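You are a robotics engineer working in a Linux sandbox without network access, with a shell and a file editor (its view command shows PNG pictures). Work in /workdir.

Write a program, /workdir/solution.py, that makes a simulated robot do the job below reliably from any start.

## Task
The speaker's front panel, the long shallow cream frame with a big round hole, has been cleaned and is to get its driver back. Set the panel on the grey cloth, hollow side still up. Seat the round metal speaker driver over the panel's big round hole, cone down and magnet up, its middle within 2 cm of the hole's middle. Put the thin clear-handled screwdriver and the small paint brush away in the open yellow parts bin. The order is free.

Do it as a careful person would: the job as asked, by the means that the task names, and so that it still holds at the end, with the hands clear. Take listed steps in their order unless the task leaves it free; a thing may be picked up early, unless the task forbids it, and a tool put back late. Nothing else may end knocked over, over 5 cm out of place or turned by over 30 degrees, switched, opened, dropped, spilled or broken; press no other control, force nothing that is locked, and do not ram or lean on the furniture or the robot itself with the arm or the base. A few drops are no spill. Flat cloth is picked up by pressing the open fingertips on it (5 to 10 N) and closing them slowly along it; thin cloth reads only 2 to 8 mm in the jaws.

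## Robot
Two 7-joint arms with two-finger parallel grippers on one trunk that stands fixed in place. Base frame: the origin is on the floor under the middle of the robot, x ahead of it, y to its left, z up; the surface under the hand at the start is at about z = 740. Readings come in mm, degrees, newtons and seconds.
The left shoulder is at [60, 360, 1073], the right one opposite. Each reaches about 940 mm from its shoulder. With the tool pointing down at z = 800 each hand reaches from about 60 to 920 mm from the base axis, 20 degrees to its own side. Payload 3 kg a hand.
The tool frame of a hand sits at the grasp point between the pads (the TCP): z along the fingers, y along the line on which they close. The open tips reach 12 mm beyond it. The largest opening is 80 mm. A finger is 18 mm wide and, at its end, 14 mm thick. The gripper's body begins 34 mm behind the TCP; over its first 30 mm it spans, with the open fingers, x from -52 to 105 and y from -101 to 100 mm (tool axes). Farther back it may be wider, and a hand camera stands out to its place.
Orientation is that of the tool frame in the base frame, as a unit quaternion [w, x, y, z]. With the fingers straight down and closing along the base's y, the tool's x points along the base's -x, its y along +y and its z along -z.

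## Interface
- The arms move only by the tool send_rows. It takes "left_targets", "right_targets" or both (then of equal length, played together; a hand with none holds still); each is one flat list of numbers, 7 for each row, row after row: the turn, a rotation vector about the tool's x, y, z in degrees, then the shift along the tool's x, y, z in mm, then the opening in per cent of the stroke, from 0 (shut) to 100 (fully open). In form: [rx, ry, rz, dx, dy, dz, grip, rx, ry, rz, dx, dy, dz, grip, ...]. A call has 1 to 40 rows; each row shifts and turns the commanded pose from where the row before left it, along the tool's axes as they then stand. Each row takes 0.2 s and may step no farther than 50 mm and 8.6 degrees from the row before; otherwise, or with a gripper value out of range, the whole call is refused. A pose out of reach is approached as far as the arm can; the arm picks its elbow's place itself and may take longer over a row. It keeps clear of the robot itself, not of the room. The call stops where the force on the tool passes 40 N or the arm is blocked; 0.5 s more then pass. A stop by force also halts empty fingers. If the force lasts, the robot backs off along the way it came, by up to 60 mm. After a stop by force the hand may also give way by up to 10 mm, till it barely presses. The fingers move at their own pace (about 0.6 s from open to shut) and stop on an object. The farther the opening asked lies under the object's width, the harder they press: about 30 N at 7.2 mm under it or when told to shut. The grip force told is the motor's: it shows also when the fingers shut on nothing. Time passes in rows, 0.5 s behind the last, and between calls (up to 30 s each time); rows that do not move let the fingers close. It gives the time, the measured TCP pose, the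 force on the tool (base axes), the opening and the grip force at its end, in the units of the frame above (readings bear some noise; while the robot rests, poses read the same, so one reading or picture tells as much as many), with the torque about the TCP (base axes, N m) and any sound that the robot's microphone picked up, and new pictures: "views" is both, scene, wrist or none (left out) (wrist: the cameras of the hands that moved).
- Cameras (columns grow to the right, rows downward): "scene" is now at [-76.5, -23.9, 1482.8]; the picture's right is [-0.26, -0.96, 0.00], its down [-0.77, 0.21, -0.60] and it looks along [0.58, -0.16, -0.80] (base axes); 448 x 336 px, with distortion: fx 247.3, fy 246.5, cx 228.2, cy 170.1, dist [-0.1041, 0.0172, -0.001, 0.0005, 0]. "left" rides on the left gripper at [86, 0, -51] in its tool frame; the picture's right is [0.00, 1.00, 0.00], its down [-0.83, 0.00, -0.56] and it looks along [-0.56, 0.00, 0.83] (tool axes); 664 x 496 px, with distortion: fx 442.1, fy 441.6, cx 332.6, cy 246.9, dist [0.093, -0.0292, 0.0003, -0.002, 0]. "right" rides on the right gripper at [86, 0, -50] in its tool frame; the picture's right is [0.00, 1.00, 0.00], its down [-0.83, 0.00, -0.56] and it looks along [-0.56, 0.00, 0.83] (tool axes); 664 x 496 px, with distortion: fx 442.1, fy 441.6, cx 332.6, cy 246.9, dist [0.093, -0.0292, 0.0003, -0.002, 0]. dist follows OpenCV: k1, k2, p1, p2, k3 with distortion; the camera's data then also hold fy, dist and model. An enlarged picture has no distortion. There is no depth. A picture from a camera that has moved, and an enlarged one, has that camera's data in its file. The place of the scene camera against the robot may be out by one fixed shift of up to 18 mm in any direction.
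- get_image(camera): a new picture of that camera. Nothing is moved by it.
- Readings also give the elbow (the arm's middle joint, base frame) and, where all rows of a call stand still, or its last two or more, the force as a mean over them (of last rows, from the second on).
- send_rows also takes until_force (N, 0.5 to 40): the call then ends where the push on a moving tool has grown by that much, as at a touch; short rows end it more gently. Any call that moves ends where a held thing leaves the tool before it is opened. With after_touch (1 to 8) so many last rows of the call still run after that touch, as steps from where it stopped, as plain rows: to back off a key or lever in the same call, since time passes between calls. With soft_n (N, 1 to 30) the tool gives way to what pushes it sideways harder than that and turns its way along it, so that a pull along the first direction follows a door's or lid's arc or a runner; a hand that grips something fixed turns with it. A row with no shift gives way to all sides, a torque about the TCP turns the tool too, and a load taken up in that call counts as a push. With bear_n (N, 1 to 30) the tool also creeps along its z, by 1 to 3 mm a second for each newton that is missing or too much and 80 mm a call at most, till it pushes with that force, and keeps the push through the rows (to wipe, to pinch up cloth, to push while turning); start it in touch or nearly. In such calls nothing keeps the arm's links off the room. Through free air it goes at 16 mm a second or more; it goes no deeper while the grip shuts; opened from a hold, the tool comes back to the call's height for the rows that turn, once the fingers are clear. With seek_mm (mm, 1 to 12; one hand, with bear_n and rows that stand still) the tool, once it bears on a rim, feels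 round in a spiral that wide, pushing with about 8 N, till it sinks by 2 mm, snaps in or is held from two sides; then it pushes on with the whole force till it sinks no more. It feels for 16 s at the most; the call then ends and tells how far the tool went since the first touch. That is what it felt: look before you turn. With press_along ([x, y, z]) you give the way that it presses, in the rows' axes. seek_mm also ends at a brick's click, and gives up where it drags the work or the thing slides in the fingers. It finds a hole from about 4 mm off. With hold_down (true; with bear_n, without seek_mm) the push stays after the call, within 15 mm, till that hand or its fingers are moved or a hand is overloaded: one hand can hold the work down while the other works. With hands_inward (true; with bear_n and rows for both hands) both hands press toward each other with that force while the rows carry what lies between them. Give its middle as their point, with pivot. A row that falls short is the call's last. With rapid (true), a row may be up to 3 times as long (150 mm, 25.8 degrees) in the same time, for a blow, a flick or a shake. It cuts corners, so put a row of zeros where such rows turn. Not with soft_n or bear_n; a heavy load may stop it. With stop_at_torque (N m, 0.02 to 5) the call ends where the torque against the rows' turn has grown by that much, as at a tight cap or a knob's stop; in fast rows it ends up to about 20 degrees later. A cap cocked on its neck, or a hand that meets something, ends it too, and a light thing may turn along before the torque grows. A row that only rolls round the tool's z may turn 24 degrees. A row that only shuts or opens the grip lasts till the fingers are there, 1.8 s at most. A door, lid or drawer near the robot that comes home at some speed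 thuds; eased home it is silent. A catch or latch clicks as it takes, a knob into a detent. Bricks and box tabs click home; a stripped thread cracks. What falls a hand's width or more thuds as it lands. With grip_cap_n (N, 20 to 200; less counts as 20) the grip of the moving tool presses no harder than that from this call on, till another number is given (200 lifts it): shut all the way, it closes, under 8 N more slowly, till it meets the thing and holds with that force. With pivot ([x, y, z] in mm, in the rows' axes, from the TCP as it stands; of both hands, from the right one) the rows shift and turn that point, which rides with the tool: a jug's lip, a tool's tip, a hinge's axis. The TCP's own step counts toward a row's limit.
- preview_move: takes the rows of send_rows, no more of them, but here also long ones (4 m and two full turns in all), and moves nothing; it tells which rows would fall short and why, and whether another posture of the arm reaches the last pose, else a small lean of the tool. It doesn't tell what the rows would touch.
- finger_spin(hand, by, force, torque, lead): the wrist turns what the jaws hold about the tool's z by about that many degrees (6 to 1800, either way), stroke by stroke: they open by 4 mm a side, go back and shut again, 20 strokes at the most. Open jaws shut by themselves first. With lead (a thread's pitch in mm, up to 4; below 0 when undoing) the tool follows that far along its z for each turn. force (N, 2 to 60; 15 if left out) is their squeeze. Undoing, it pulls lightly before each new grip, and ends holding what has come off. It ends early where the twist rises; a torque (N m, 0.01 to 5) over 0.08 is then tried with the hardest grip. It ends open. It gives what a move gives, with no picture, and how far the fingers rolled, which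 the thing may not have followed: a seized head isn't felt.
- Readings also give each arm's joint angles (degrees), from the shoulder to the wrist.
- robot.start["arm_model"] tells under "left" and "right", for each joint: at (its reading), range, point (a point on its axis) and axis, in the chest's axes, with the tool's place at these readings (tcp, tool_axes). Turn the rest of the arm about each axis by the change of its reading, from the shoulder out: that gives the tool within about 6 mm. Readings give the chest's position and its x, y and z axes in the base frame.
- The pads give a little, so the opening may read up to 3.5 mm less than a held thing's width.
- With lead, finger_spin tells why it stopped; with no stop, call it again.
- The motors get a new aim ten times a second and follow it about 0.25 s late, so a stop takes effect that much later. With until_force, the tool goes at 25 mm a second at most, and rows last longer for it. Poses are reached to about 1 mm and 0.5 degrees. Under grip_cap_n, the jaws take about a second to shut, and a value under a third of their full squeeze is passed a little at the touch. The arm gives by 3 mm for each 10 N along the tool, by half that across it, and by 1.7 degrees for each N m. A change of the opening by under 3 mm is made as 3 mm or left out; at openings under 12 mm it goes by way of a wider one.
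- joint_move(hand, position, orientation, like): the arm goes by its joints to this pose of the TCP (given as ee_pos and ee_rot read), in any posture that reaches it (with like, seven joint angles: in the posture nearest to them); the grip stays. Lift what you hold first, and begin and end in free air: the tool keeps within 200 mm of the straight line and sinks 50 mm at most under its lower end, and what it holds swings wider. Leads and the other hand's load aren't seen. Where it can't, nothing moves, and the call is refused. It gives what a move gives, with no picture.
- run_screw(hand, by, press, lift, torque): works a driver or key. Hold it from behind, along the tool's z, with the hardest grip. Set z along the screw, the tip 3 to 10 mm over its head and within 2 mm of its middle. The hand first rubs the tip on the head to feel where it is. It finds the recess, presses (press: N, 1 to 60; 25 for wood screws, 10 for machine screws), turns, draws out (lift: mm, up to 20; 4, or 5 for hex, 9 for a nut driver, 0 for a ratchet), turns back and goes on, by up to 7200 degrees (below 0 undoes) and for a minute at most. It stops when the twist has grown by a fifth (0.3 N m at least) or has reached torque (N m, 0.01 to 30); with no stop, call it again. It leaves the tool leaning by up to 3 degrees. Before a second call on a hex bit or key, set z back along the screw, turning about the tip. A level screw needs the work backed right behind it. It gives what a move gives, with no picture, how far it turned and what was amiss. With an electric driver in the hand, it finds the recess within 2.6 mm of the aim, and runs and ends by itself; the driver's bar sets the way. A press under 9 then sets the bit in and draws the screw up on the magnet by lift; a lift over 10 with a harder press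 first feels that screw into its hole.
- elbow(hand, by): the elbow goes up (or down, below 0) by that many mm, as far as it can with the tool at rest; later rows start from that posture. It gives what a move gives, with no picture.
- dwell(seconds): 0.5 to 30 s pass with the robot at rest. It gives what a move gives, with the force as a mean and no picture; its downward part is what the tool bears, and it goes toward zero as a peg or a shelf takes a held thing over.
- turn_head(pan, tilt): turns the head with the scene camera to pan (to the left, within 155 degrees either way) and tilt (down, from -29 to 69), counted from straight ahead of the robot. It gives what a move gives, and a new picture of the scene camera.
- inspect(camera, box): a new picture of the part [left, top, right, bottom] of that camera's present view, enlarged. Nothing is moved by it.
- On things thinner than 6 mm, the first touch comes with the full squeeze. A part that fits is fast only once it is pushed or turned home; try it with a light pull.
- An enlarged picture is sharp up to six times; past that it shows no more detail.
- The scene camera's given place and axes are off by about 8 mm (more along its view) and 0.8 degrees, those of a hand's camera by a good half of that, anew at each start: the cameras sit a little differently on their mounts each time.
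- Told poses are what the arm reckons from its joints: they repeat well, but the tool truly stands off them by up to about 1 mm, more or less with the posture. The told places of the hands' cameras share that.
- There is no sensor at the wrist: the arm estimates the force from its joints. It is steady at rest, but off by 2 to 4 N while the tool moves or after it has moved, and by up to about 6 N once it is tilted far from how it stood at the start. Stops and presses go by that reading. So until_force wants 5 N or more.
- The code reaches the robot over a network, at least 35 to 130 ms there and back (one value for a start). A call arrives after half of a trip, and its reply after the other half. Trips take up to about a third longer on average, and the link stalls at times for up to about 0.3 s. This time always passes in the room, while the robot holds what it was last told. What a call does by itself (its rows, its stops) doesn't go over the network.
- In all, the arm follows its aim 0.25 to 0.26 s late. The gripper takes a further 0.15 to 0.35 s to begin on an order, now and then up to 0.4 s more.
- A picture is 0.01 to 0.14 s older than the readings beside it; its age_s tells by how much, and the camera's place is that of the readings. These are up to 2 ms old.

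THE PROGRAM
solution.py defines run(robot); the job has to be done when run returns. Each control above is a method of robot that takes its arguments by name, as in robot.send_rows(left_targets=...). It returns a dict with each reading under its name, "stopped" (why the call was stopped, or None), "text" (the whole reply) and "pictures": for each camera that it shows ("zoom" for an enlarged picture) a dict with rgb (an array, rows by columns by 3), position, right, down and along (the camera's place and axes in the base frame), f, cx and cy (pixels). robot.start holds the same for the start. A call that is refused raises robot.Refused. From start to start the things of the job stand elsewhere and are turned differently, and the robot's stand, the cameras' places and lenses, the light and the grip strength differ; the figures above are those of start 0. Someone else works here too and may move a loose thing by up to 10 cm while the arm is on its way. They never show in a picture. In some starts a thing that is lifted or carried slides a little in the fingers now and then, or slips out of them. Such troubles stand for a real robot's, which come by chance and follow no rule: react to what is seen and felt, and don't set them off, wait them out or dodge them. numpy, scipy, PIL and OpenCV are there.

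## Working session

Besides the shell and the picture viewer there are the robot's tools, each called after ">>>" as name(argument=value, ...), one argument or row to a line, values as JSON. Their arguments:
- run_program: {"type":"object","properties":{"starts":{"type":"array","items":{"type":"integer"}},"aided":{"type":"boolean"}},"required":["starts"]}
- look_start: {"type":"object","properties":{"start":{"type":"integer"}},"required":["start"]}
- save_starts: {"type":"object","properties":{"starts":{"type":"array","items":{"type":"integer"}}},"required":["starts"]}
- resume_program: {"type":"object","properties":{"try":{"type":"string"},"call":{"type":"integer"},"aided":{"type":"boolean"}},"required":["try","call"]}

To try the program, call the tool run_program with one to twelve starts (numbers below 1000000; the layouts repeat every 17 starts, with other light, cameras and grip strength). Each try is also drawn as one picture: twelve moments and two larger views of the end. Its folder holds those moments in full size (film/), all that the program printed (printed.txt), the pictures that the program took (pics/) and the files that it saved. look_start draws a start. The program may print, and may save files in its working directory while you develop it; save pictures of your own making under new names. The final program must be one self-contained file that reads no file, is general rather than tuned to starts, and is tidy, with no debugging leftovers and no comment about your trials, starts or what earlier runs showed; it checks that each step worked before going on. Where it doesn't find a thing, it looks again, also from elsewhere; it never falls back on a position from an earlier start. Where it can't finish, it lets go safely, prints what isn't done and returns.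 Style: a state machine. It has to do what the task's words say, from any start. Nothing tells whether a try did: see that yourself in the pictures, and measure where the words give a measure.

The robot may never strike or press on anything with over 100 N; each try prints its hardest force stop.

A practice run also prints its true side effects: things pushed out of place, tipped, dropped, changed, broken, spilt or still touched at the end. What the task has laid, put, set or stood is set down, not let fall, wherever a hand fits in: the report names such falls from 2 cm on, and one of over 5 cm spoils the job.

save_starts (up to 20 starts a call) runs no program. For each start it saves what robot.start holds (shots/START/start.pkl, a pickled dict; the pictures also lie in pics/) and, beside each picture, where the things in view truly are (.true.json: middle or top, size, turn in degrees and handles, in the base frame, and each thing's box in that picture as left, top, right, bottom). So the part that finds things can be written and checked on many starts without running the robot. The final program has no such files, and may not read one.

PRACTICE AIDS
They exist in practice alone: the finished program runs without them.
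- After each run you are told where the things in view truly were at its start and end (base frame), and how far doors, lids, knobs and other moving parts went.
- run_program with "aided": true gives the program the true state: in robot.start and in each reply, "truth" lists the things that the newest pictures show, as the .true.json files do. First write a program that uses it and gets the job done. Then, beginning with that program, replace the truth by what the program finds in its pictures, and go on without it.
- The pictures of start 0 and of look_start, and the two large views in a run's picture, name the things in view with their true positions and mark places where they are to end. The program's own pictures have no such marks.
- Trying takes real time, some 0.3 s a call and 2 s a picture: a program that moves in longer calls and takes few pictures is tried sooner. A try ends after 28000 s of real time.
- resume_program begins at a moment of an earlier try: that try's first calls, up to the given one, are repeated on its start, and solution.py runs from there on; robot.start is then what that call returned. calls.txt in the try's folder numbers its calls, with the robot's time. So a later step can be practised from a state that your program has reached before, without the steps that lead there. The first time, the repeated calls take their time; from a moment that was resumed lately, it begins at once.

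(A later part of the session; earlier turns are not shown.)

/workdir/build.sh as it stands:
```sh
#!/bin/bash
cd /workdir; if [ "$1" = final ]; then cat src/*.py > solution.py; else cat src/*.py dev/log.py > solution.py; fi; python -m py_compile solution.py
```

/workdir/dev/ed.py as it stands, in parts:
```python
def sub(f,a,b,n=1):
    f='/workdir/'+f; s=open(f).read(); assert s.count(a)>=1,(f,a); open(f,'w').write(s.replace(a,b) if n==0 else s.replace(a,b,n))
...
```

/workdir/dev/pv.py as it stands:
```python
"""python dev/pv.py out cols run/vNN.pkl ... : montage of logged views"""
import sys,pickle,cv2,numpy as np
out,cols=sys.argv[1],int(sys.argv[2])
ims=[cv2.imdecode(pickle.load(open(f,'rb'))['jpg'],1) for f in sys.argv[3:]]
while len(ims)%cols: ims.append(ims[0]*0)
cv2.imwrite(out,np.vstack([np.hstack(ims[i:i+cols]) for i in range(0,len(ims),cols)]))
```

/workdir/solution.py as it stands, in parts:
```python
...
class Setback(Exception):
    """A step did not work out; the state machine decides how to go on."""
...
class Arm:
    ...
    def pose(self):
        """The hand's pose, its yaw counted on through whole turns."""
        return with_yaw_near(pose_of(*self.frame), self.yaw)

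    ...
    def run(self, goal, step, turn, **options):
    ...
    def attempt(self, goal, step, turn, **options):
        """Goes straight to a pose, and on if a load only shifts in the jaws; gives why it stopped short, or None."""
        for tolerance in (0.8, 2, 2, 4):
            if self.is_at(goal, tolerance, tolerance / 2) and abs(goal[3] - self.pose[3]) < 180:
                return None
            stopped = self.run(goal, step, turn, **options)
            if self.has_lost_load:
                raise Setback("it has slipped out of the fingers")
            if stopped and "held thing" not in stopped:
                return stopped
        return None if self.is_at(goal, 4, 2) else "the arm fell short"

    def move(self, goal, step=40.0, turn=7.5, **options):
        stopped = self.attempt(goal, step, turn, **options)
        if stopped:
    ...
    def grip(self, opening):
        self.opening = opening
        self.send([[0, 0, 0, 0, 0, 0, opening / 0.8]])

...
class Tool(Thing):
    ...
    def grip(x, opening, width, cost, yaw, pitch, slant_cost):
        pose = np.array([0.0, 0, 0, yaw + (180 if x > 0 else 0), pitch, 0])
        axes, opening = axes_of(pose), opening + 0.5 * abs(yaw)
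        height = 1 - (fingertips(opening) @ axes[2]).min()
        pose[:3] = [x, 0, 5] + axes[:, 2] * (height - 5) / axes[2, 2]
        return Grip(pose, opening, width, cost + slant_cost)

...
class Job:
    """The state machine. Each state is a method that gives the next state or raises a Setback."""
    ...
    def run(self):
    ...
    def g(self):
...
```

View /tmp/a.png

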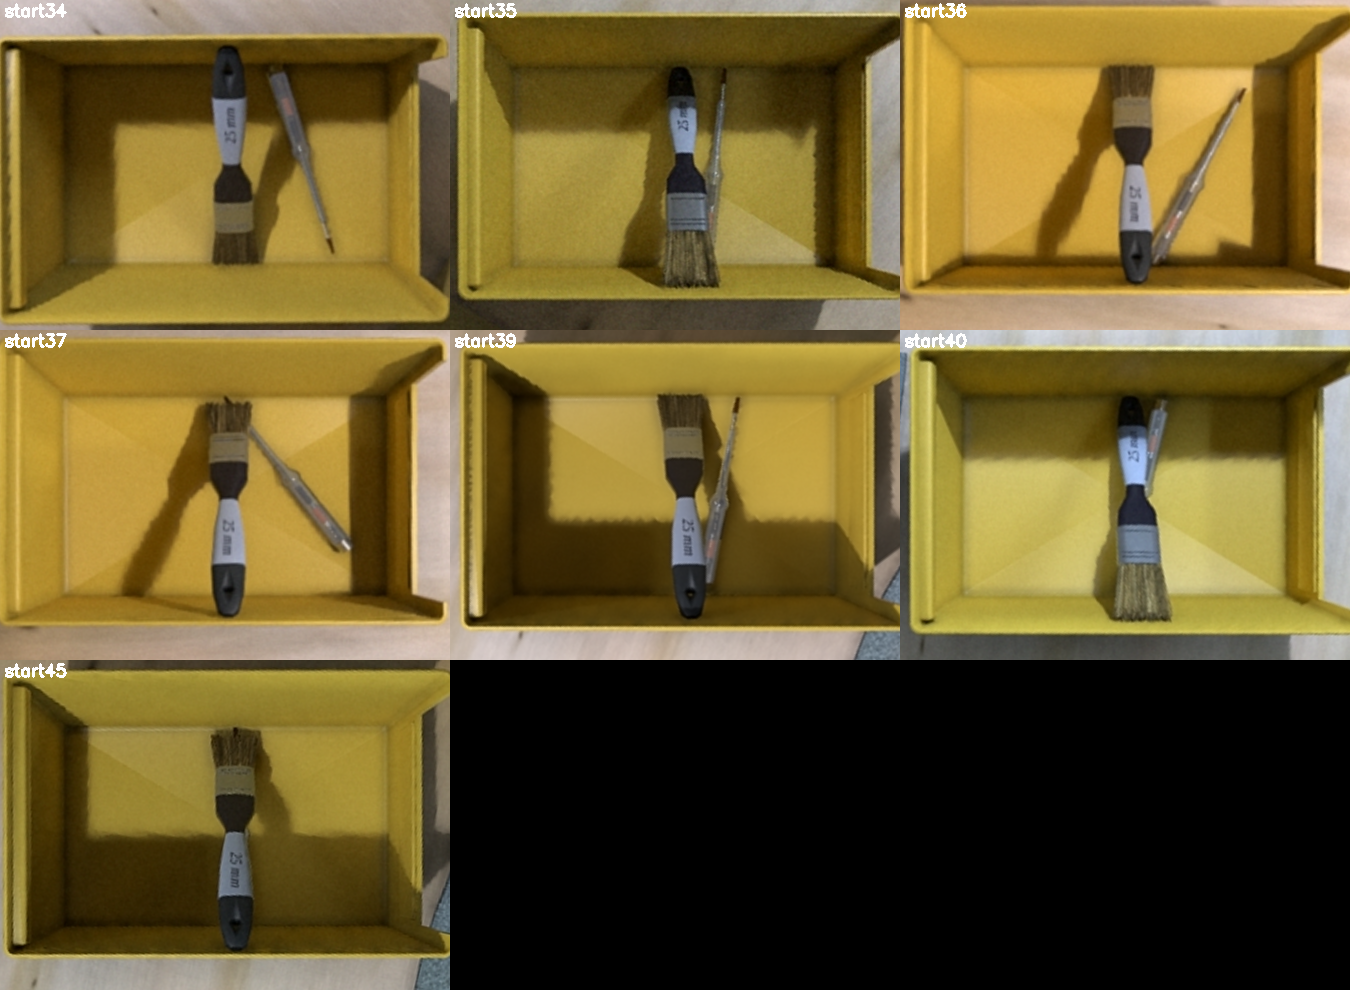

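```bash
cd /workdir && awk '/== PLAN panel/{f=1} f' runs/020_start45/log.txt | cut -c1-190 | awk '/== PLAN driver/{exit} 1'
```

```text
== PLAN panel t=204
   plan left -96 -14 41 -82 0 0
== PICK panel t=204
      l move (261 -374 912 -78 0 0) e=(0.0 0.7 -0.0) w=56.1 F=(-1 -1 -2) q=(57 53 28 67 -24 66 7) dq=9 
      l feel (261 -374 911 -78 0 0) e=(-0.2 -0.0 -0.1) w=56.1 F=(-1 -0 -1) q=(57 53 28 67 -24 66 7) dq=0 
   v28 see panel True 1.37 (355.6 -352.8 4.1) / 1.03 (372.0 -351.6 184.3)
      l move (261 -373 911 -78 0 0) e=(-0.7 0.1 -0.3) w=56.1 F=(-1 -1 -1) q=(57 53 28 67 -24 66 7) dq=0 
      l feel (261 -373 836 -78 0 0) e=(-0.7 -0.1 -0.4) w=56.1 F=(0 2 -2) q=(54 60 32 68 -32 60 11) dq=6 
   v29 see panel True 1.21 (354.8 -352.8 3.8) / 0.97 (370.4 -351.6 184.5)
      l feel (261 -373 789 -78 0 0) e=(0.2 -0.3 -0.1) w=56.1 F=(-0 0 -2) q=(56 65 30 65 -33 58 11) dq=0 
      l feel (261 -373 781 -78 0 0) e=(0.7 0.0 0.2) w=56.1 F=(-1 -1 -1) q=(56 66 30 64 -33 58 10) dq=0 
      l grip 0 -> 24.2 f=24 z=781.3 
== LIFT panel t=222
      l move (262 -373 856 -78 0 -0) e=(0.3 0.3 0.7) w=0.0 F=(-2 0 -2) q=(54 58 32 67 -30 63 10) dq=1 STOP the held thing left the tool; the commanded pose is now the 
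   !! Setback it has slipped out of the fingers
== RECOVER panel t=224
      l grip 56 -> 55.8 f=0 z=857.0 
      l feel (262 -373 947 -78 0 -0) e=(-0.1 -0.3 -0.2) w=55.8 F=(1 1 -2) q=(54 52 34 65 -28 71 8) dq=1 
== CHECK panel t=230
      l move (363 111 1072 -90 30 0) e=(0.1 0.1 0.0) w=80.0 F=(-0 0 -1) q=(15 -16 32 132 -12 83 -42) dq=3 
   v30 see cloth True 1.70 (366.0 140.0 176.7) / 0.93 (363.3 90.7 -2.8)
   v30 see panel False 0.00 (231.8 -477.1 -2.8) / 0.00 (231.8 -477.1 177.2)
== LOCATE panel t=233
      l move (400 600 1130 -0 0 0) e=(-1.5 -0.3 2.0) w=80.0 F=(-1 -0 -0) q=(-21 -26 -12 136 -5 70 -30) dq=1 
      l move (400 600 1130 -0 0 0) e=(-0.1 -0.4 0.3) w=80.0 F=(-1 1 -0) q=(-21 -26 -12 136 -6 70 -30) dq=0 
      l feel (400 600 1130 -0 0 0) e=(-0.2 -0.3 0.4) w=80.0 F=(-1 1 -0) q=(-21 -26 -12 136 -6 70 -30) dq=0 
      r move (374 -352 1083 -0 30 0) e=(-0.4 -0.6 -0.0) w=80.0 F=(-1 -4 2) q=(9 -22 -8 137 -1 95 3) dq=1 
   v31 see panel True 1.47 (346.6 -358.3 1.3) / 1.00 (346.6 -358.7 541.3)
== PLAN panel t=242
      r move (400 -600 1130 0 0 0) e=(-0.6 0.8 0.6) w=80.0 F=(0 -2 0) q=(-1 -30 -29 136 -15 71 -22) dq=0 
      r feel (400 -600 1130 0 0 0) e=(0.6 -0.2 -0.5) w=80.0 F=(-0 -1 2) q=(-1 -29 -29 135 -15 71 -22) dq=0 
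   plan left -96 -14 41 98 0 0
== PICK panel t=246
      l move (251 -374 1069 -261 0 0) e=(6.0 0.1 4.4) w=55.8 F=(-1 1 0) q=(63 47 24 51 -17 85 -179) dq=1 
      l move (251 -374 1069 -261 0 0) e=(-0.8 -0.7 -0.2) w=55.8 F=(0 -1 -0) q=(63 47 24 51 -18 85 -179) dq=1 
      l feel (251 -374 911 -261 0 0) e=(-0.6 -0.6 1.4) w=55.8 F=(-2 1 -0) q=(50 57 42 66 -37 70 -169) dq=20 
   v32 see panel True 1.44 (347.4 -357.9 1.2) / 0.98 (347.4 -357.9 181.2)
      l move (252 -374 911 -261 0 0) e=(-0.1 -0.2 -0.7) w=55.8 F=(-2 1 -0) q=(49 57 43 67 -37 69 -170) dq=0 
      l feel (252 -374 836 -261 0 0) e=(-0.1 -0.2 -0.3) w=55.8 F=(-1 2 -1) q=(49 64 42 67 -42 63 -168) dq=2 
   v33 see panel True 1.38 (347.4 -357.9 1.2) / 1.07 (347.4 -357.9 181.2)
      l feel (252 -374 789 -261 0 0) e=(0.2 -0.3 13.7) w=55.8 F=(-2 1 0) q=(50 67 41 66 -43 61 -168) dq=2 
      l feel (252 -374 789 -261 0 0) e=(0.3 -0.3 13.9) w=55.8 F=(-2 1 -0) q=(50 67 41 66 -43 61 -168) dq=1 
      l feel (252 -374 789 -261 0 0) e=(0.3 -0.3 13.9) w=55.8 F=(-2 1 -0) q=(50 67 41 66 -43 61 -168) dq=1 
      l feel (252 -374 789 -261 0 0) e=(0.3 -0.3 13.9) w=55.8 F=(-2 1 0) q=(50 67 41 66 -43 61 -168) dq=1 
   !! Setback the fingers don't get down around it
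== RECOVER panel t=272
      l move (252 -374 1130 -261 0 -0) e=(0.6 -1.1 -11.6) w=55.8 F=(-2 1 -1) q=(64 56 36 30 -30 99 -179) dq=-1 
      l move (252 -374 1130 -261 0 -0) e=(0.1 0.9 0.0) w=55.8 F=(-1 0 -1) q=(66 56 33 28 -27 100 -180) dq=-1 
      l swing from z=1130 q=(37 -36 5 144 3 72 40) 
      l swing from z=1130 q=(10 -33 -38 135 -21 73 -17) 
== LOCATE panel t=286
      l move (395 137 1072 0 30 0) e=(-0.5 -1.0 0.1) w=80.0 F=(0 1 1) q=(29 -8 -2 126 13 90 24) dq=3 
      l feel (395 137 1072 0 30 0) e=(0.1 0.8 -0.5) w=80.0 F=(-0 0 2) q=(29 -8 -2 126 13 89 24) dq=0 
   v34 see cloth True 1.71 (366.0 140.0 176.7) / 0.79 (358.0 37.3 173.4)
== LOCATE panel t=290
      l move (375 -345 1084 30 30 0) e=(1.9 -0.0 0.9) w=80.0 F=(0 0 -1) q=(54 48 9 48 24 85 88) dq=2 
      l move (375 -345 1084 30 30 0) e=(-0.6 -0.7 0.4) w=80.0 F=(0 0 0) q=(54 48 9 48 24 84 88) dq=0 
      l feel (375 -345 1084 30 30 0) e=(0.1 0.8 -0.3) w=80.0 F=(1 0 2) q=(54 48 9 47 23 85 88) dq=1 
   v35 see panel True 1.49 (347.8 -358.3 1.1) / 1.01 (347.8 -358.3 541.3)
== PLAN panel t=295
      l move (400 600 1130 -0 0 0) e=(3.2 -1.1 -0.3) w=80.0 F=(-1 0 -2) q=(18 -36 -44 134 -25 75 -13) dq=1 
      l move (400 600 1130 -0 0 0) e=(0.4 -0.4 -0.3) w=80.0 F=(-1 -1 -2) q=(17 -36 -44 134 -25 75 -14) dq=0 
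   plan right 8 -50 17 0 30 0
== PICK panel t=303
      r move (357 -409 1071 1 30 0) e=(-0.5 0.9 0.3) w=44.0 F=(-2 -4 3) q=(6 -24 -11 141 -7 93 -3) dq=1 
      r feel (357 -409 887 1 30 0) e=(0.8 0.5 0.4) w=44.0 F=(-1 -2 3) q=(6 -5 -13 153 -6 62 -4) dq=1 
   v36 see panel True 1.45 (347.0 -358.7 1.2) / 1.17 (363.0 -358.3 181.4)
      r move (356 -409 887 1 30 0) e=(0.1 0.1 0.5) w=44.0 F=(-1 -2 2) q=(5 -5 -13 153 -6 62 -4) dq=0 
      r feel (356 -409 812 1 30 0) e=(0.2 -0.3 -1.3) w=44.0 F=(1 -2 3) q=(5 9 -12 153 -3 48 -6) dq=0 
   v37 see panel True 1.43 (346.6 -358.7 1.2) / 1.32 (362.2 -358.3 181.1)
      r feel (356 -409 765 1 30 0) e=(-0.1 -0.1 0.0) w=44.0 F=(-1 -2 3) q=(5 18 -11 152 -1 40 -7) dq=0 
      r feel (356 -409 757 1 30 0) e=(0.8 -0.3 -0.3) w=44.0 F=(-2 -3 1) q=(5 20 -11 151 -1 40 -7) dq=1 
      r grip 0 -> 22.9 f=24 z=757.0 
== LIFT panel t=324
      r move (357 -409 832 1 30 -0) e=(-0.8 -0.1 -24.5) w=0.0 F=(-2 -1 1) q=(5 10 -12 153 -4 48 -5) dq=5 STOP the held thing left the tool; the commanded pose is now the 
   !! Setback it has slipped out of the fingers
== RECOVER panel t=326
      r grip 44 -> 44.0 f=0 z=807.5 
      r feel (356 -410 898 1 30 -0) e=(0.1 1.3 -0.2) w=44.0 F=(-2 -1 0) q=(5 -6 -12 153 -6 63 -4) dq=1 
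== CHECK panel t=331
      r move (382 140 1070 -0 30 0) e=(-1.0 -0.9 0.4) w=80.0 F=(-2 -1 1) q=(35 21 18 91 17 89 49) dq=1 
      r feel (382 140 1070 -0 30 0) e=(0.8 0.5 -0.3) w=80.0 F=(-2 -2 2) q=(35 21 18 92 18 87 48) dq=1 
   v38 see cloth True 1.69 (366.0 140.0 176.7) / 0.75 (299.3 144.0 176.0)
   v38 see panel False 0.14 (249.1 -244.7 477.9) / 0.14 (253.5 -238.3 301.6)
== LOCATE panel t=336
      r move (364 -359 1083 0 30 0) e=(-0.8 0.2 0.9) w=80.0 F=(-2 -2 3) q=(11 -24 -10 139 -2 95 4) dq=2 
      r feel (364 -359 1083 0 30 0) e=(0.4 0.1 0.2) w=80.0 F=(-1 -2 1) q=(11 -24 -10 139 -3 95 4) dq=0 
   v39 see panel True 1.47 (344.3 -363.5 4.7) / 1.00 (344.3 -363.5 184.5)
== PLAN panel t=340
      r move (400 -600 1130 -0 0 0) e=(-0.2 0.0 -0.7) w=80.0 F=(-2 -1 2) q=(1 -30 -31 135 -16 72 -22) dq=0 
   plan left -96 -14 41 -82 -15 0
== PICK panel t=344
      l move (250 -385 1069 -77 -15 0) e=(0.7 0.4 -0.3) w=55.8 F=(-2 -0 -2) q=(66 33 12 76 -8 56 3) dq=1 
      l feel (250 -385 911 -77 -15 0) e=(1.3 1.1 -0.9) w=55.8 F=(-2 -0 0) q=(46 50 39 83 -40 45 19) dq=30 
   v40 see panel True 1.29 (343.9 -363.5 4.3) / 0.74 (343.9 -363.5 184.5)
      l move (250 -384 911 -78 -15 0) e=(-0.2 0.2 0.3) w=55.8 F=(0 -1 -1) q=(44 51 42 82 -42 46 19) dq=2 
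      l feel (250 -384 836 -78 -15 0) e=(-0.2 -0.5 -0.7) w=55.8 F=(0 1 0) q=(48 58 37 81 -45 40 21) dq=1 
   v41 see panel True 1.13 (343.5 -363.5 3.8) / 0.72 (343.5 -362.7 184.7)
      l feel (250 -384 789 -78 -15 0) e=(-0.3 -0.4 25.2) w=55.8 F=(-2 1 -0) q=(48 60 35 80 -46 39 22) dq=3 
      l feel (250 -384 789 -78 -15 0) e=(-0.2 -0.4 25.4) w=55.8 F=(-2 1 -0) q=(48 60 35 80 -46 39 22) dq=3 
      l feel (250 -384 789 -78 -15 0) e=(-0.2 -0.4 25.3) w=55.8 F=(-2 1 -0) q=(48 60 35 80 -46 39 22) dq=3 
      l feel (250 -384 789 -78 -15 0) e=(-0.2 -0.4 25.3) w=55.8 F=(-2 1 -0) q=(48 60 35 80 -46 39 22) dq=3 
   !! Setback the fingers don't get down around it
== RECOVER panel t=368
      l move (250 -385 1130 -78 -15 0) e=(1.7 2.0 0.5) w=55.8 F=(-2 0 -2) q=(45 40 47 68 -31 69 11) dq=1 
      l move (250 -385 1130 -78 -15 0) e=(-0.3 -0.5 0.0) w=55.8 F=(-2 2 -1) q=(46 40 47 67 -32 70 12) dq=0 
      l swing from z=1130 q=(37 -35 5 143 3 72 40) 
      l swing from z=1130 q=(9 -33 -38 135 -20 73 -18) 
== LOCATE panel t=378
      l move (395 137 1072 0 30 0) e=(1.1 -0.8 -0.7) w=80.0 F=(-1 1 1) q=(30 -8 -3 126 13 89 24) dq=2 
      l feel (395 137 1072 0 30 0) e=(0.3 0.3 0.4) w=80.0 F=(-2 -0 0) q=(30 -8 -3 126 13 90 24) dq=0 
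   v42 see cloth True 1.70 (366.0 141.3 177.3) / 0.78 (358.0 36.0 173.9)
== LOCATE panel t=382
      l move (371 -351 1084 30 30 0) e=(-0.8 -0.6 0.1) w=80.0 F=(0 0 0) q=(55 49 9 47 23 84 89) dq=1 
      l feel (371 -351 1084 30 30 0) e=(0.9 0.7 0.3) w=80.0 F=(1 0 -0) q=(54 50 9 46 23 85 89) dq=0 
   v43 see panel True 1.51 (343.9 -363.9 4.5) / 1.01 (343.5 -363.9 184.7)
== PLAN panel t=386
      l move (400 600 1130 0 0 0) e=(3.7 -1.6 0.7) w=80.0 F=(-2 0 -0) q=(18 -36 -43 134 -25 75 -13) dq=2 
      l move (400 600 1130 0 0 0) e=(-0.6 1.1 -0.6) w=80.0 F=(-2 -0 -2) q=(17 -36 -44 134 -25 75 -14) dq=0 
      l feel (400 600 1130 0 0 0) e=(-0.4 0.1 -0.5) w=80.0 F=(-2 -0 -2) q=(17 -37 -44 135 -25 75 -14) dq=0 
   plan right 8 -50 17 0 30 0
== PICK panel t=395
      r move (356 -414 1071 5 30 0) e=(-0.7 0.2 -0.4) w=44.0 F=(0 -3 2) q=(8 -25 -13 141 -9 93 -5) dq=1 
      r feel (356 -414 887 5 30 0) e=(1.2 0.5 0.3) w=44.0 F=(-1 -2 4) q=(8 -5 -15 154 -8 61 -6) dq=1 
   v44 see panel True 1.46 (343.1 -363.9 4.7) / 1.21 (359.1 -362.7 184.5)
      r move (355 -414 887 5 30 0) e=(0.0 1.0 -0.7) w=44.0 F=(-0 -1 2) q=(8 -5 -15 154 -8 61 -6) dq=1 
      r feel (355 -414 812 5 30 0) e=(0.2 -0.6 0.2) w=44.0 F=(-3 -2 3) q=(7 8 -14 154 -6 48 -7) dq=0 
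   v45 see panel True 1.39 (343.1 -363.9 4.5) / 1.25 (358.3 -362.7 184.8)
      r feel (355 -414 765 5 30 0) e=(-0.9 -0.2 0.2) w=44.0 F=(-0 -2 3) q=(9 18 -15 152 -2 40 -9) dq=2 
      r feel (355 -414 757 5 30 0) e=(0.6 -0.2 0.2) w=44.0 F=(-1 -0 3) q=(8 19 -14 152 -2 39 -10) dq=0 
      r grip 0 -> 22.9 f=25 z=757.4 
== LIFT panel t=416
      r move (356 -414 832 5 30 -0) e=(-0.5 -0.2 -0.6) w=22.9 F=(-1 -0 1) q=(9 5 -16 154 -6 51 -7) dq=1 
== CARRY panel t=418
      r move (356 -414 862 5 30 -0) e=(0.1 -0.2 0.2) w=22.9 F=(-0 0 -0) q=(9 -1 -16 154 -8 56 -6) dq=0 
      r move (315 136 862 -93 30 0) e=(1.9 0.6 2.7) w=20.8 F=(0 -4 -0) q=(51 20 17 132 79 5 82) dq=1 
      r move (315 136 862 -93 30 0) e=(-0.1 -0.0 0.2) w=20.8 F=(1 -3 -1) q=(51 20 18 132 80 4 80) dq=1 
      r feel (315 136 809 -93 30 0) e=(0.3 -0.9 -0.3) w=20.8 F=(0 -3 -1) q=(50 29 19 125 99 2 58) dq=3 
== PUT panel t=428
      r feel (315 136 771 -93 30 0) e=(0.5 -0.1 26.1) w=0.0 F=(1 -4 0) q=(51 31 18 123 104 2 53) dq=11 STOP the held thing left the tool; the commanded pose is now the 
   !! Setback it has slipped out of the fingers
== RECOVER panel t=429
      r grip 44 -> 43.7 f=0 z=797.2 
      r feel (316 136 887 -93 30 0) e=(-0.5 0.0 -1.5) w=43.7 F=(0 -4 -1) q=(53 16 15 134 70 6 91) dq=4 
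== CHECK panel t=434
      r move (315 136 1130 -93 30 0) e=(-0.5 0.4 0.5) w=43.7 F=(2 -3 -0) q=(148 62 -113 126 83 80 107) dq=-1 
      r swing from z=1130 q=(22 -43 1 149 1 74 23) 
      r swing from z=1130 q=(-10 -27 -22 135 -10 71 -26) 
      r move (382 142 1070 0 30 0) e=(-0.7 1.0 -3.3) w=79.7 F=(-2 -3 1) q=(26 23 30 91 12 87 52) dq=2 
      r move (382 142 1070 0 30 0) e=(0.6 0.6 -0.1) w=79.7 F=(-2 -1 0) q=(25 23 30 91 14 87 52) dq=1 
      r feel (382 142 1070 0 30 0) e=(0.1 -0.7 -0.4) w=79.7 F=(-1 -2 1) q=(25 23 30 91 13 87 52) dq=0 
   v46 see cloth True 1.66 (367.3 138.7 177.2) / 0.92 (364.7 90.7 176.7)
   v46 see panel True 1.49 (376.1 132.0 -103.4) / 1.04 (372.5 116.4 76.7)
```

View /workdir/runs/020_start45/film.png

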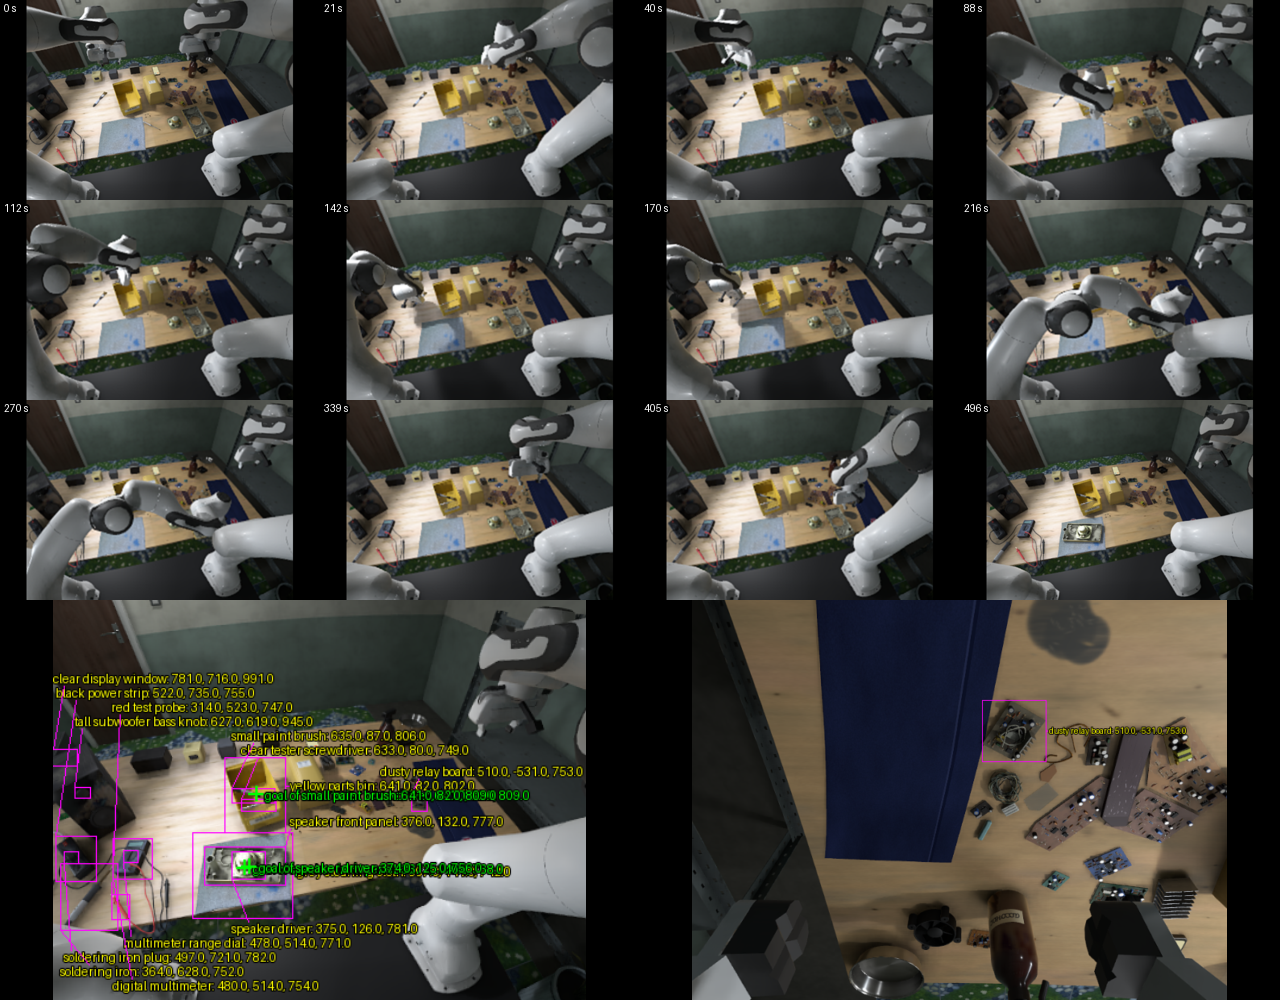

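```bash
cd /workdir && awk '/== PLAN driver/{f=1} f' runs/020_start36/log.txt | cut -c1-170 | grep -v ' swing ' | awk '!/ move /|| /STOP/ || /w=[0-4]/' | head -90; cd runs/020_start36; python ../../dev/pv.py /tmp/a.png 3 v4[2-7].pkl; sed -n 1,5p calls.txt | cut -c1-200
```

```text
== PLAN driver t=274
   plan left 0 0 44 180 0 0
== PICK driver t=274
      l feel (353 -288 913 -161 0 0) e=(0.2 -0.1 0.8) w=69.9 F=(-0 1 -0) q=(57 39 11 86 -8 56 -90) dq=0 
   v35 see driver True 1.62 (353.7 -289.0 18.6) / 0.41 (267.7 -364.7 0.5)
      l feel (354 -289 838 -161 0 0) e=(-0.1 -0.4 -0.0) w=69.9 F=(-0 0 0) q=(57 46 11 86 -10 49 -90) dq=1 
   v36 see driver True 1.24 (341.7 -337.7 19.4) / 0.66 (327.3 -343.7 15.9)
== PLAN driver t=283
   plan left 0 0 44 180 0 0
== PICK driver t=283
   v37 see driver True 1.59 (341.3 -337.7 18.6) / 0.42 (266.3 -403.7 88.3)
      l feel (341 -338 838 -161 0 0) e=(0.4 0.2 -0.2) w=69.9 F=(-0 1 -1) q=(60 54 12 72 -12 55 -88) dq=1 
   v38 see driver True 1.46 (342.3 -337.7 18.5) / 0.69 (329.3 -342.0 19.9)
      l feel (341 -338 791 -161 0 0) e=(-0.0 0.1 0.1) w=69.9 F=(-1 0 1) q=(60 59 11 70 -12 52 -88) dq=0 
      l feel (341 -338 783 -161 0 0) e=(-0.9 -0.1 -0.3) w=69.9 F=(-1 -0 0) q=(62 59 10 70 -10 52 -88) dq=2 
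      l grip 0 -> 40.5 f=22 z=782.9 
== LIFT driver t=295
      l move (341 -337 858 -161 -0 -0) e=(0.0 -0.2 -3.8) w=3.6 F=(-0 1 -1) q=(61 52 11 72 -10 57 -88) dq=1 STOP the held thing left the tool; the commanded pose is now th
      l move (341 -337 858 -161 -0 -0) e=(-0.2 -0.4 0.3) w=0.0 F=(-0 1 -0) q=(60 52 11 72 -10 57 -88) dq=0 
   !! Setback it has slipped out of the fingers
== RECOVER driver t=298
      l grip 70 -> 69.7 f=0 z=858.4 
      l feel (341 -338 948 -161 -0 0) e=(-0.4 0.1 -0.8) w=69.7 F=(-1 1 -0) q=(60 45 12 70 -10 66 -89) dq=1 
== CHECK driver t=303
   v39 see panel True 1.43 (365.6 40.4 87.1) / 1.01 (365.6 40.4 267.1)
   v39 see driver False 0.14 (419.9 -215.8 78.6) / 0.10 (420.5 -241.1 0.5)
== LOCATE driver t=306
   !! Setback the arm fell short
== RECOVER driver t=314
== LOCATE panel t=325
      l feel (380 45 1078 0 30 0) e=(-0.2 -1.0 -0.0) w=79.8 F=(-1 1 1) q=(44 -2 -7 119 17 88 33) dq=0 
   v40 see panel True 1.45 (365.6 40.0 87.4) / 1.04 (365.6 40.0 267.4)
== LOCATE driver t=331
      l feel (358 -324 987 30 30 0) e=(0.3 0.0 0.8) w=79.8 F=(-1 1 1) q=(59 41 1 72 32 69 78) dq=0 
   v41 see driver True 1.75 (341.5 -335.8 -341.4) / 0.40 (223.9 -387.5 64.5)
== PLAN driver t=335
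   plan left 0 0 44 0 0 0
== PICK driver t=335
   v42 see driver True 1.65 (340.9 -336.1 -341.5) / 0.28 (460.5 -452.5 3.5)
      l feel (341 -336 838 18 0 0) e=(-0.9 0.1 -0.6) w=69.7 F=(1 1 0) q=(73 53 -8 73 7 55 83) dq=0 
   v43 see driver True 1.46 (340.5 -335.8 -341.1) / 0.71 (353.9 -332.1 20.3)
      l feel (341 -336 791 18 0 0) e=(0.3 0.0 0.6) w=69.7 F=(-2 1 0) q=(73 58 -7 71 8 52 83) dq=0 
      l feel (341 -336 783 18 0 0) e=(-0.4 0.0 0.6) w=69.7 F=(-1 1 1) q=(73 59 -7 70 8 52 83) dq=0 
      l grip 0 -> 40.3 f=22 z=783.7 
== LIFT driver t=348
      l move (340 -336 859 19 -0 0) e=(-0.1 -0.2 0.1) w=40.3 F=(0 0 -2) q=(75 51 -9 73 8 57 83) dq=2 
== CARRY driver t=350
      l move (340 -336 901 19 -0 0) e=(0.5 0.0 0.1) w=30.4 F=(1 -0 0) q=(75 48 -9 73 8 60 83) dq=0 STOP the held thing left the tool; the commanded pose is now the 
      l move (366 48 901 -3 0 0) e=(-1.1 0.3 -0.1) w=0.0 F=(1 0 0) q=(59 -1 -14 149 -0 32 43) dq=3 
   !! Setback it has slipped out of the fingers
== RECOVER driver t=355
      l grip 70 -> 70.1 f=0 z=901.5 
      l feel (365 48 992 -3 0 -0) e=(0.2 -0.1 0.0) w=70.1 F=(-1 0 -1) q=(62 -13 -16 146 -5 47 46) dq=3 
== CHECK driver t=361
      l feel (380 44 1078 0 30 0) e=(0.3 -0.3 -0.5) w=80.0 F=(0 1 -1) q=(60 -3 -23 119 17 88 34) dq=0 
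   v44 see panel True 1.45 (365.6 40.4 87.4) / 1.05 (365.6 40.4 267.4)
   v44 see driver False 0.66 (356.9 42.3 9.1) / 0.57 (371.2 47.0 87.0)
== LOCATE driver t=363
   v45 see driver False 0.67 (369.6 51.0 83.5) / 0.65 (356.9 42.6 71.6)
   v46 see driver False 0.65 (359.9 56.0 81.3) / 0.63 (374.9 52.3 -3.9)
   v47 see driver False 0.72 (377.2 49.0 81.8) / 0.70 (369.9 45.3 67.6)
== SURVEY driver t=373
      l feel (400 600 1130 0 0 0) e=(-0.1 0.2 -0.1) w=80.0 F=(-0 1 -0) q=(8 -32 -36 135 -19 73 -18) dq=0 
      r feel (577 -181 1114 30 5 0) e=(-0.8 0.0 -0.5) w=80.0 F=(1 0 1) q=(19 1 1 110 -1 74 -10) dq=0 
      r feel (459 -379 1087 0 34 0) e=(0.4 -0.1 -0.1) w=80.0 F=(0 0 -1) q=(8 -4 -10 119 -2 99 -1) dq=0 
      r feel (414 -119 1047 0 20 0) e=(0.7 -0.5 0.0) w=80.0 F=(0 -0 -0) q=(21 -9 8 130 11 76 25) dq=0 
      r feel (459 -328 1000 90 0 0) e=(-0.9 0.8 -0.3) w=80.0 F=(2 0 -1) q=(22 -21 -18 151 -8 49 -79) dq=0 
      r feel (583 -267 1043 175 15 0) e=(-0.3 -0.7 -0.2) w=80.0 F=(0 0 -1) q=(34 -8 -23 136 -12 37 -156) dq=0 
      r feel (416 -204 1003 -50 -5 0) e=(-0.3 -0.8 -0.4) w=80.0 F=(1 0 1) q=(17 -23 8 154 -2 48 76) dq=0 
      r feel (400 -600 1130 0 0 0) e=(1.3 -0.3 0.0) w=80.0 F=(1 -0 -1) q=(13 -34 -40 134 -22 74 -16) dq=0 
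      l feel (586 305 1113 0 8 0) e=(0.5 -0.3 0.1) w=80.0 F=(0 2 0) q=(23 0 -17 111 1 78 6) dq=0 
      l feel (618 169 1079 -45 5 0) e=(0.4 -0.7 -0.7) w=80.0 F=(0 3 0) q=(28 10 -9 104 -1 70 -26) dq=0 
      l feel (455 135 1079 0 34 0) e=(-0.4 0.0 0.2) w=80.0 F=(1 1 -0) q=(31 3 -8 112 14 97 21) dq=0 
      l feel (484 187 991 -90 0 0) e=(-0.5 0.0 -0.3) w=80.0 F=(-1 2 -0) q=(38 -10 -16 142 -4 47 -65) dq=0 
      l feel (624 221 1034 -175 15 0) e=(-0.2 -0.3 -0.3) w=80.0 F=(-1 2 0) q=(34 2 -20 126 -7 38 -155) dq=0 
      l feel (733 418 1119 -150 34 0) e=(-0.3 1.0 -0.8) w=80.0 F=(-0 0 -1) q=(23 8 -28 113 -22 30 -137) dq=0 
      l feel (436 63 994 60 -5 0) e=(0.4 0.1 -0.8) w=80.0 F=(0 3 1) q=(48 -5 -9 137 -7 49 104) dq=1 
   bench 739.2 cloth(371 48 179) bin(648 36 97) screwdriver(291 410 46) brush(285 399 43) panel(366 40 87) driver(343 -337 18)
== PLAN driver t=452
   plan left 0 0 44 270 0 0
== PICK driver t=452
      l feel (343 -337 913 -72 0 0) e=(-0.3 -1.0 0.4) w=69.9 F=(0 1 -0) q=(59 48 13 71 -11 63 1) dq=1 
   v61 see driver True 1.51 (342.3 -337.0 17.7) / 0.33 (241.7 -337.3 87.9)
      l feel (342 -337 838 -72 0 0) e=(0.4 -0.6 -0.6) w=69.9 F=(0 1 0) q=(60 54 12 72 -12 56 1) dq=1 
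   v62 see driver True 1.31 (342.3 -336.7 17.7) / 0.60 (346.0 -349.3 22.6)
      l feel (342 -337 791 -72 0 0) e=(0.4 0.7 0.8) w=69.9 F=(-1 1 -0) q=(60 58 11 70 -13 53 2) dq=0 
      l feel (342 -337 783 -72 0 0) e=(-0.1 0.1 -0.2) w=69.9 F=(-1 1 0) q=(60 60 11 70 -13 52 2) dq=0 
      l grip 0 -> 40.5 f=22 z=782.7 
== LIFT driver t=476
      l move (343 -337 858 -72 0 -0) e=(0.3 0.2 -0.1) w=40.5 F=(-1 2 -2) q=(59 52 13 72 -12 57 1) dq=0 
1 3.4 s send_rows
2 5.4 s send_rows
3 6.1 s send_rows
4 6.2 s get_image
5 8.4 s send_rows
```

View /tmp/a.png

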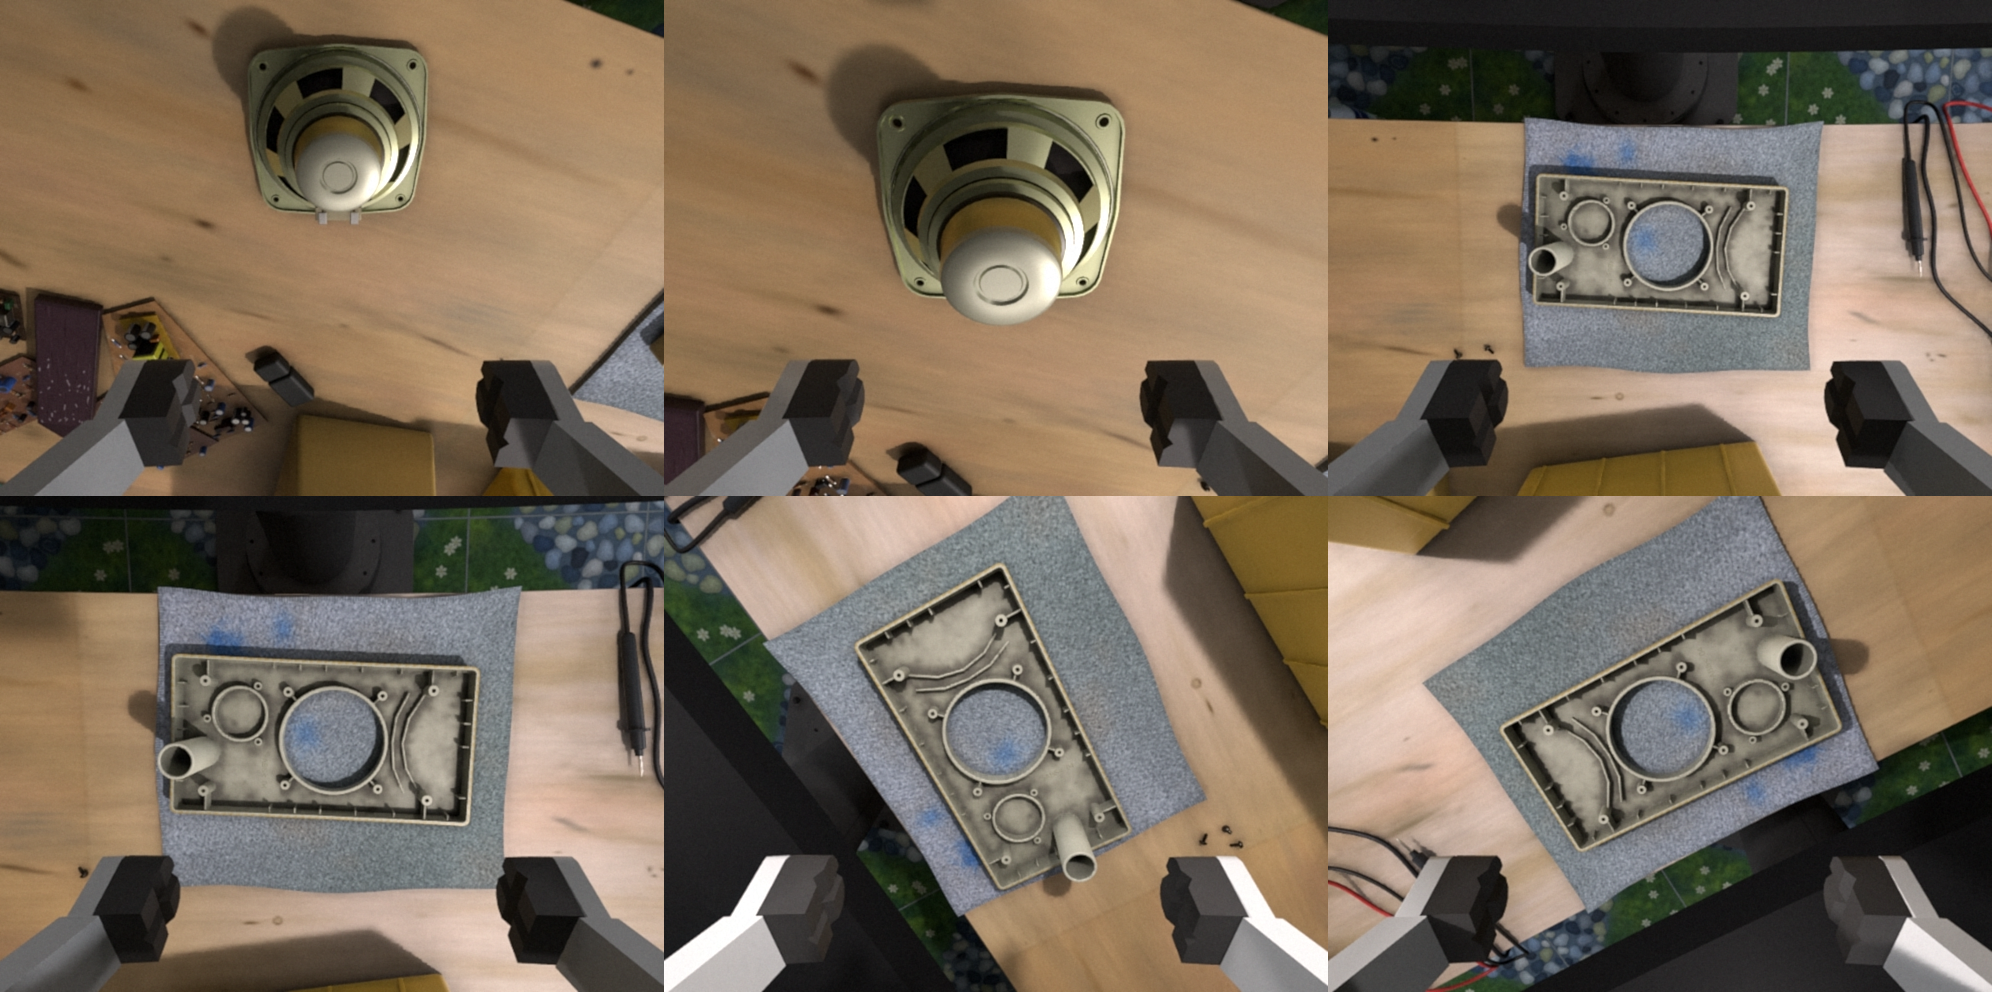

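```bash
cd /workdir && cat dev/ed.py; grep -l "plan [a-z]* 8 " runs/*/log.txt; for f in $(grep -l "plan [a-z]* 8 " runs/*/log.txt); do python dev/sum.py $(dirname $f) 2>/dev/null | cut -c1-600; done; cat dev/t_mc.py
```

```text
def sub(f,a,b,n=1):
    f='/workdir/'+f; s=open(f).read(); assert s.count(a)>=1,(f,a); open(f,'w').write(s.replace(a,b) if n==0 else s.replace(a,b,n))
H,G,C,S,K,L,A,T,R,J=['src/'+n+'.py' for n in '00_head 10_geom 20_cam 22_shape 25_cal 28_relief 30_arm 40_things 50_rig 60_job'.split()]
D='dev/log.py'
runs/018_start13/log.txt
runs/018_start7/log.txt
runs/019_start24/log.txt
runs/019_start30/log.txt
runs/020_start45/log.txt
018_start13 | scr l 31,-0/180,-6,0 w10.0 F889 | bru l 41,0/180,20,0 w17.4 ~16.9 touch5.9 F889? locate Ul | bru l 45,0/180,0,0 w18.1 ~17.7 Ul F3023 | pan r 8,-50/0,0,0 w22.3 touch8.3 | dri r 0,0/90,0,0 w40.0 touch6.4   min scr1.32 bin1.36 bru1.31 pan1.34 clo1.70 dri1.12 dq17 t=352
018_start7 | scr l 31,-0/180,-6,0 w10.4 F808 | bru l 41,0/180,20,0 w17.2 ~0.0 [LIFT: it has slipped out of the fingers] F808? locate | bru l -44,0/0,-6,0 w24.0 F2833 | pan r 8,50/0,0,0 w22.4 touch11.5 | dri r 0,0/90,0,0 w40.0 ~39.6 touch9.9   min scr1.26 bin1.41 bru1.45 pan1.24 clo1.64 dri1.35 dq5 t=337
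019_start24 | scr l 31,-0/180,-6,0 w10.1 F987 | bru l 41,0/180,20,0 w16.6 touch8.0 F987? locate | bru l 46,-0/180,-6,0 w18.2 F3664 | pan r 8,50/0,0,0 w22.4 touch8.3 | dri r 0,0/90,0,0 w40.0 touch7.0   min scr1.28 bin1.41 bru1.27 pan1.17 clo1.62 dri1.41 dq4 t=328
019_start30 | scr l 31,-0/180,-6,0 w10.6 F847 | bru l 41,0/180,20,0 w17.3 touch8.5 F847? locate | bru l 46,-0/180,-6,0 w18.4 F4107 | pan r 8,-50/0,0,0 w22.6 touch8.4 | dri r 0,0/90,0,0 w40.4 touch6.8   min scr1.37 bin1.39 bru1.31 pan1.30 clo1.69 dri1.29 dq12 t=330
020_start45 | scr l 31,-0/180,-6,0 w10.5 F925 | bru l 46,-0/180,-6,0 w18.3 ~0.0 [LIFT: it has slipped out of the fingers] F925? locate | bru l 45,0/180,0,0 w18.0 F2350 | pan l -96,-14/-82,0,0 w24.2 ~0.0 [LIFT: it has slipped out of the fingers] <v30 no pan 0.00> locate | pan l -96,-14/98,0,0 [PICK: the fingers don't get down around it] Ul Ul locate locate | pan r 8,-50/0,30,0 w22.9 ~0.0 [LIFT: it has slipped out of the fingers] <v38 no pan 0.14> locate | pan l -96,-14/-82,-15,0 [PICK: the fingers don't get down around it] Ul Ul locate locate | pan r 8,-50/0,30,0 w22.9 ~20.8 ~0.0 touch26.1 [PUT
"""Planner on displaced tools: python t_mc.py name n starts..."""
from t_plan import *
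import copy
name,n=sys.argv[1],int(sys.argv[2]); rng=np.random.default_rng(1)
def free(job,thing,place):
    x,y,hx,hy,_=thing.blocks[0]; pts=placed(slab((-hx,hx),(-hy,hy),0,8),place)
    for k,t in job.T.items():
        if k==NAMES[KEY.get(thing.name,thing.name)] or 'cloth' in k or 'lead' in k or 'cord' in k or not t.get('centre') or len(t.get('size') or [])!=3 or t.get('yaw') is None: continue
        if (np.abs(seen_from(pts,[*t['centre'][:2],t['yaw']])[:,:2])<np.array(t['size'][:2])/2+6).all(1).any(): return False
    return True
for s in map(int,sys.argv[3:]):
    job=setup(s); sc=job.scene; thing=job.thing=[t for t in sc.work if t.name.startswith(name)][0]; home=thing.place.copy(); last=dict(job.rig.last); out=[]
    while len(out)<n:
        p=home+np.r_[rng.uniform(40,100)*unit(rng.uniform(0,360)),0]
        if not free(job,thing,p): continue
        thing.place=p; job.rig.last=dict(last); job.rig.active=job.rig.arms[1]
        for a in job.rig.arms: a.yaw=60 if a.name=='left' else 0
        try: job.plan()
        except Setback: out.append('NONE'); continue
        g=job.grip; h=g.hand_pose(p,740); sc.avoid_all_but(thing)
        cr=sc.relief.crowding(h,np.vstack([PALM,fingertips(g.opening)]))
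        c=clearance(job,h,g.opening,[NAMES[KEY.get(thing.name,thing.name)],NAMES['panel']])
        out.append(('!' if c.startswith('-') else '')+f'{cr:.0f}'+(':'+c if c.startswith('-') else ''))
    print(s,' '.join(out),flush=True)
```

```bash
cd /workdir && python - <<'E'
import sys; sys.path.insert(0,'dev')
from ed import *
sub(A,'''            stopped = self.run(goal, step, turn, **options)
            if self.has_lost_load:
                raise Setback("it has slipped out of the fingers")
            if stopped and "held thing" not in stopped:
                return stopped
''','''            stopped = self.run(goal, step, turn, **options)
            if stopped and "held thing" in stopped:
                stopped = None
                self.grip(self.opening)
            if self.has_lost_load:
                raise Setback("it has slipped out of the fingers")
            if stopped:
                return stopped
''')
E
./build.sh; cat >> solution.py <<'E'

_ji=Job.__init__
def _jj(self,robot):
    _ji(self,robot); s=self.scene
    s.work=[s.panel]
    s.panel.grips=[g for g in s.panel.grips if g.pose[0]==8 and g.pose[4]==30 and g.pose[3]==0]
Job.__init__=_jj
E
```

```text
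(no output)
```

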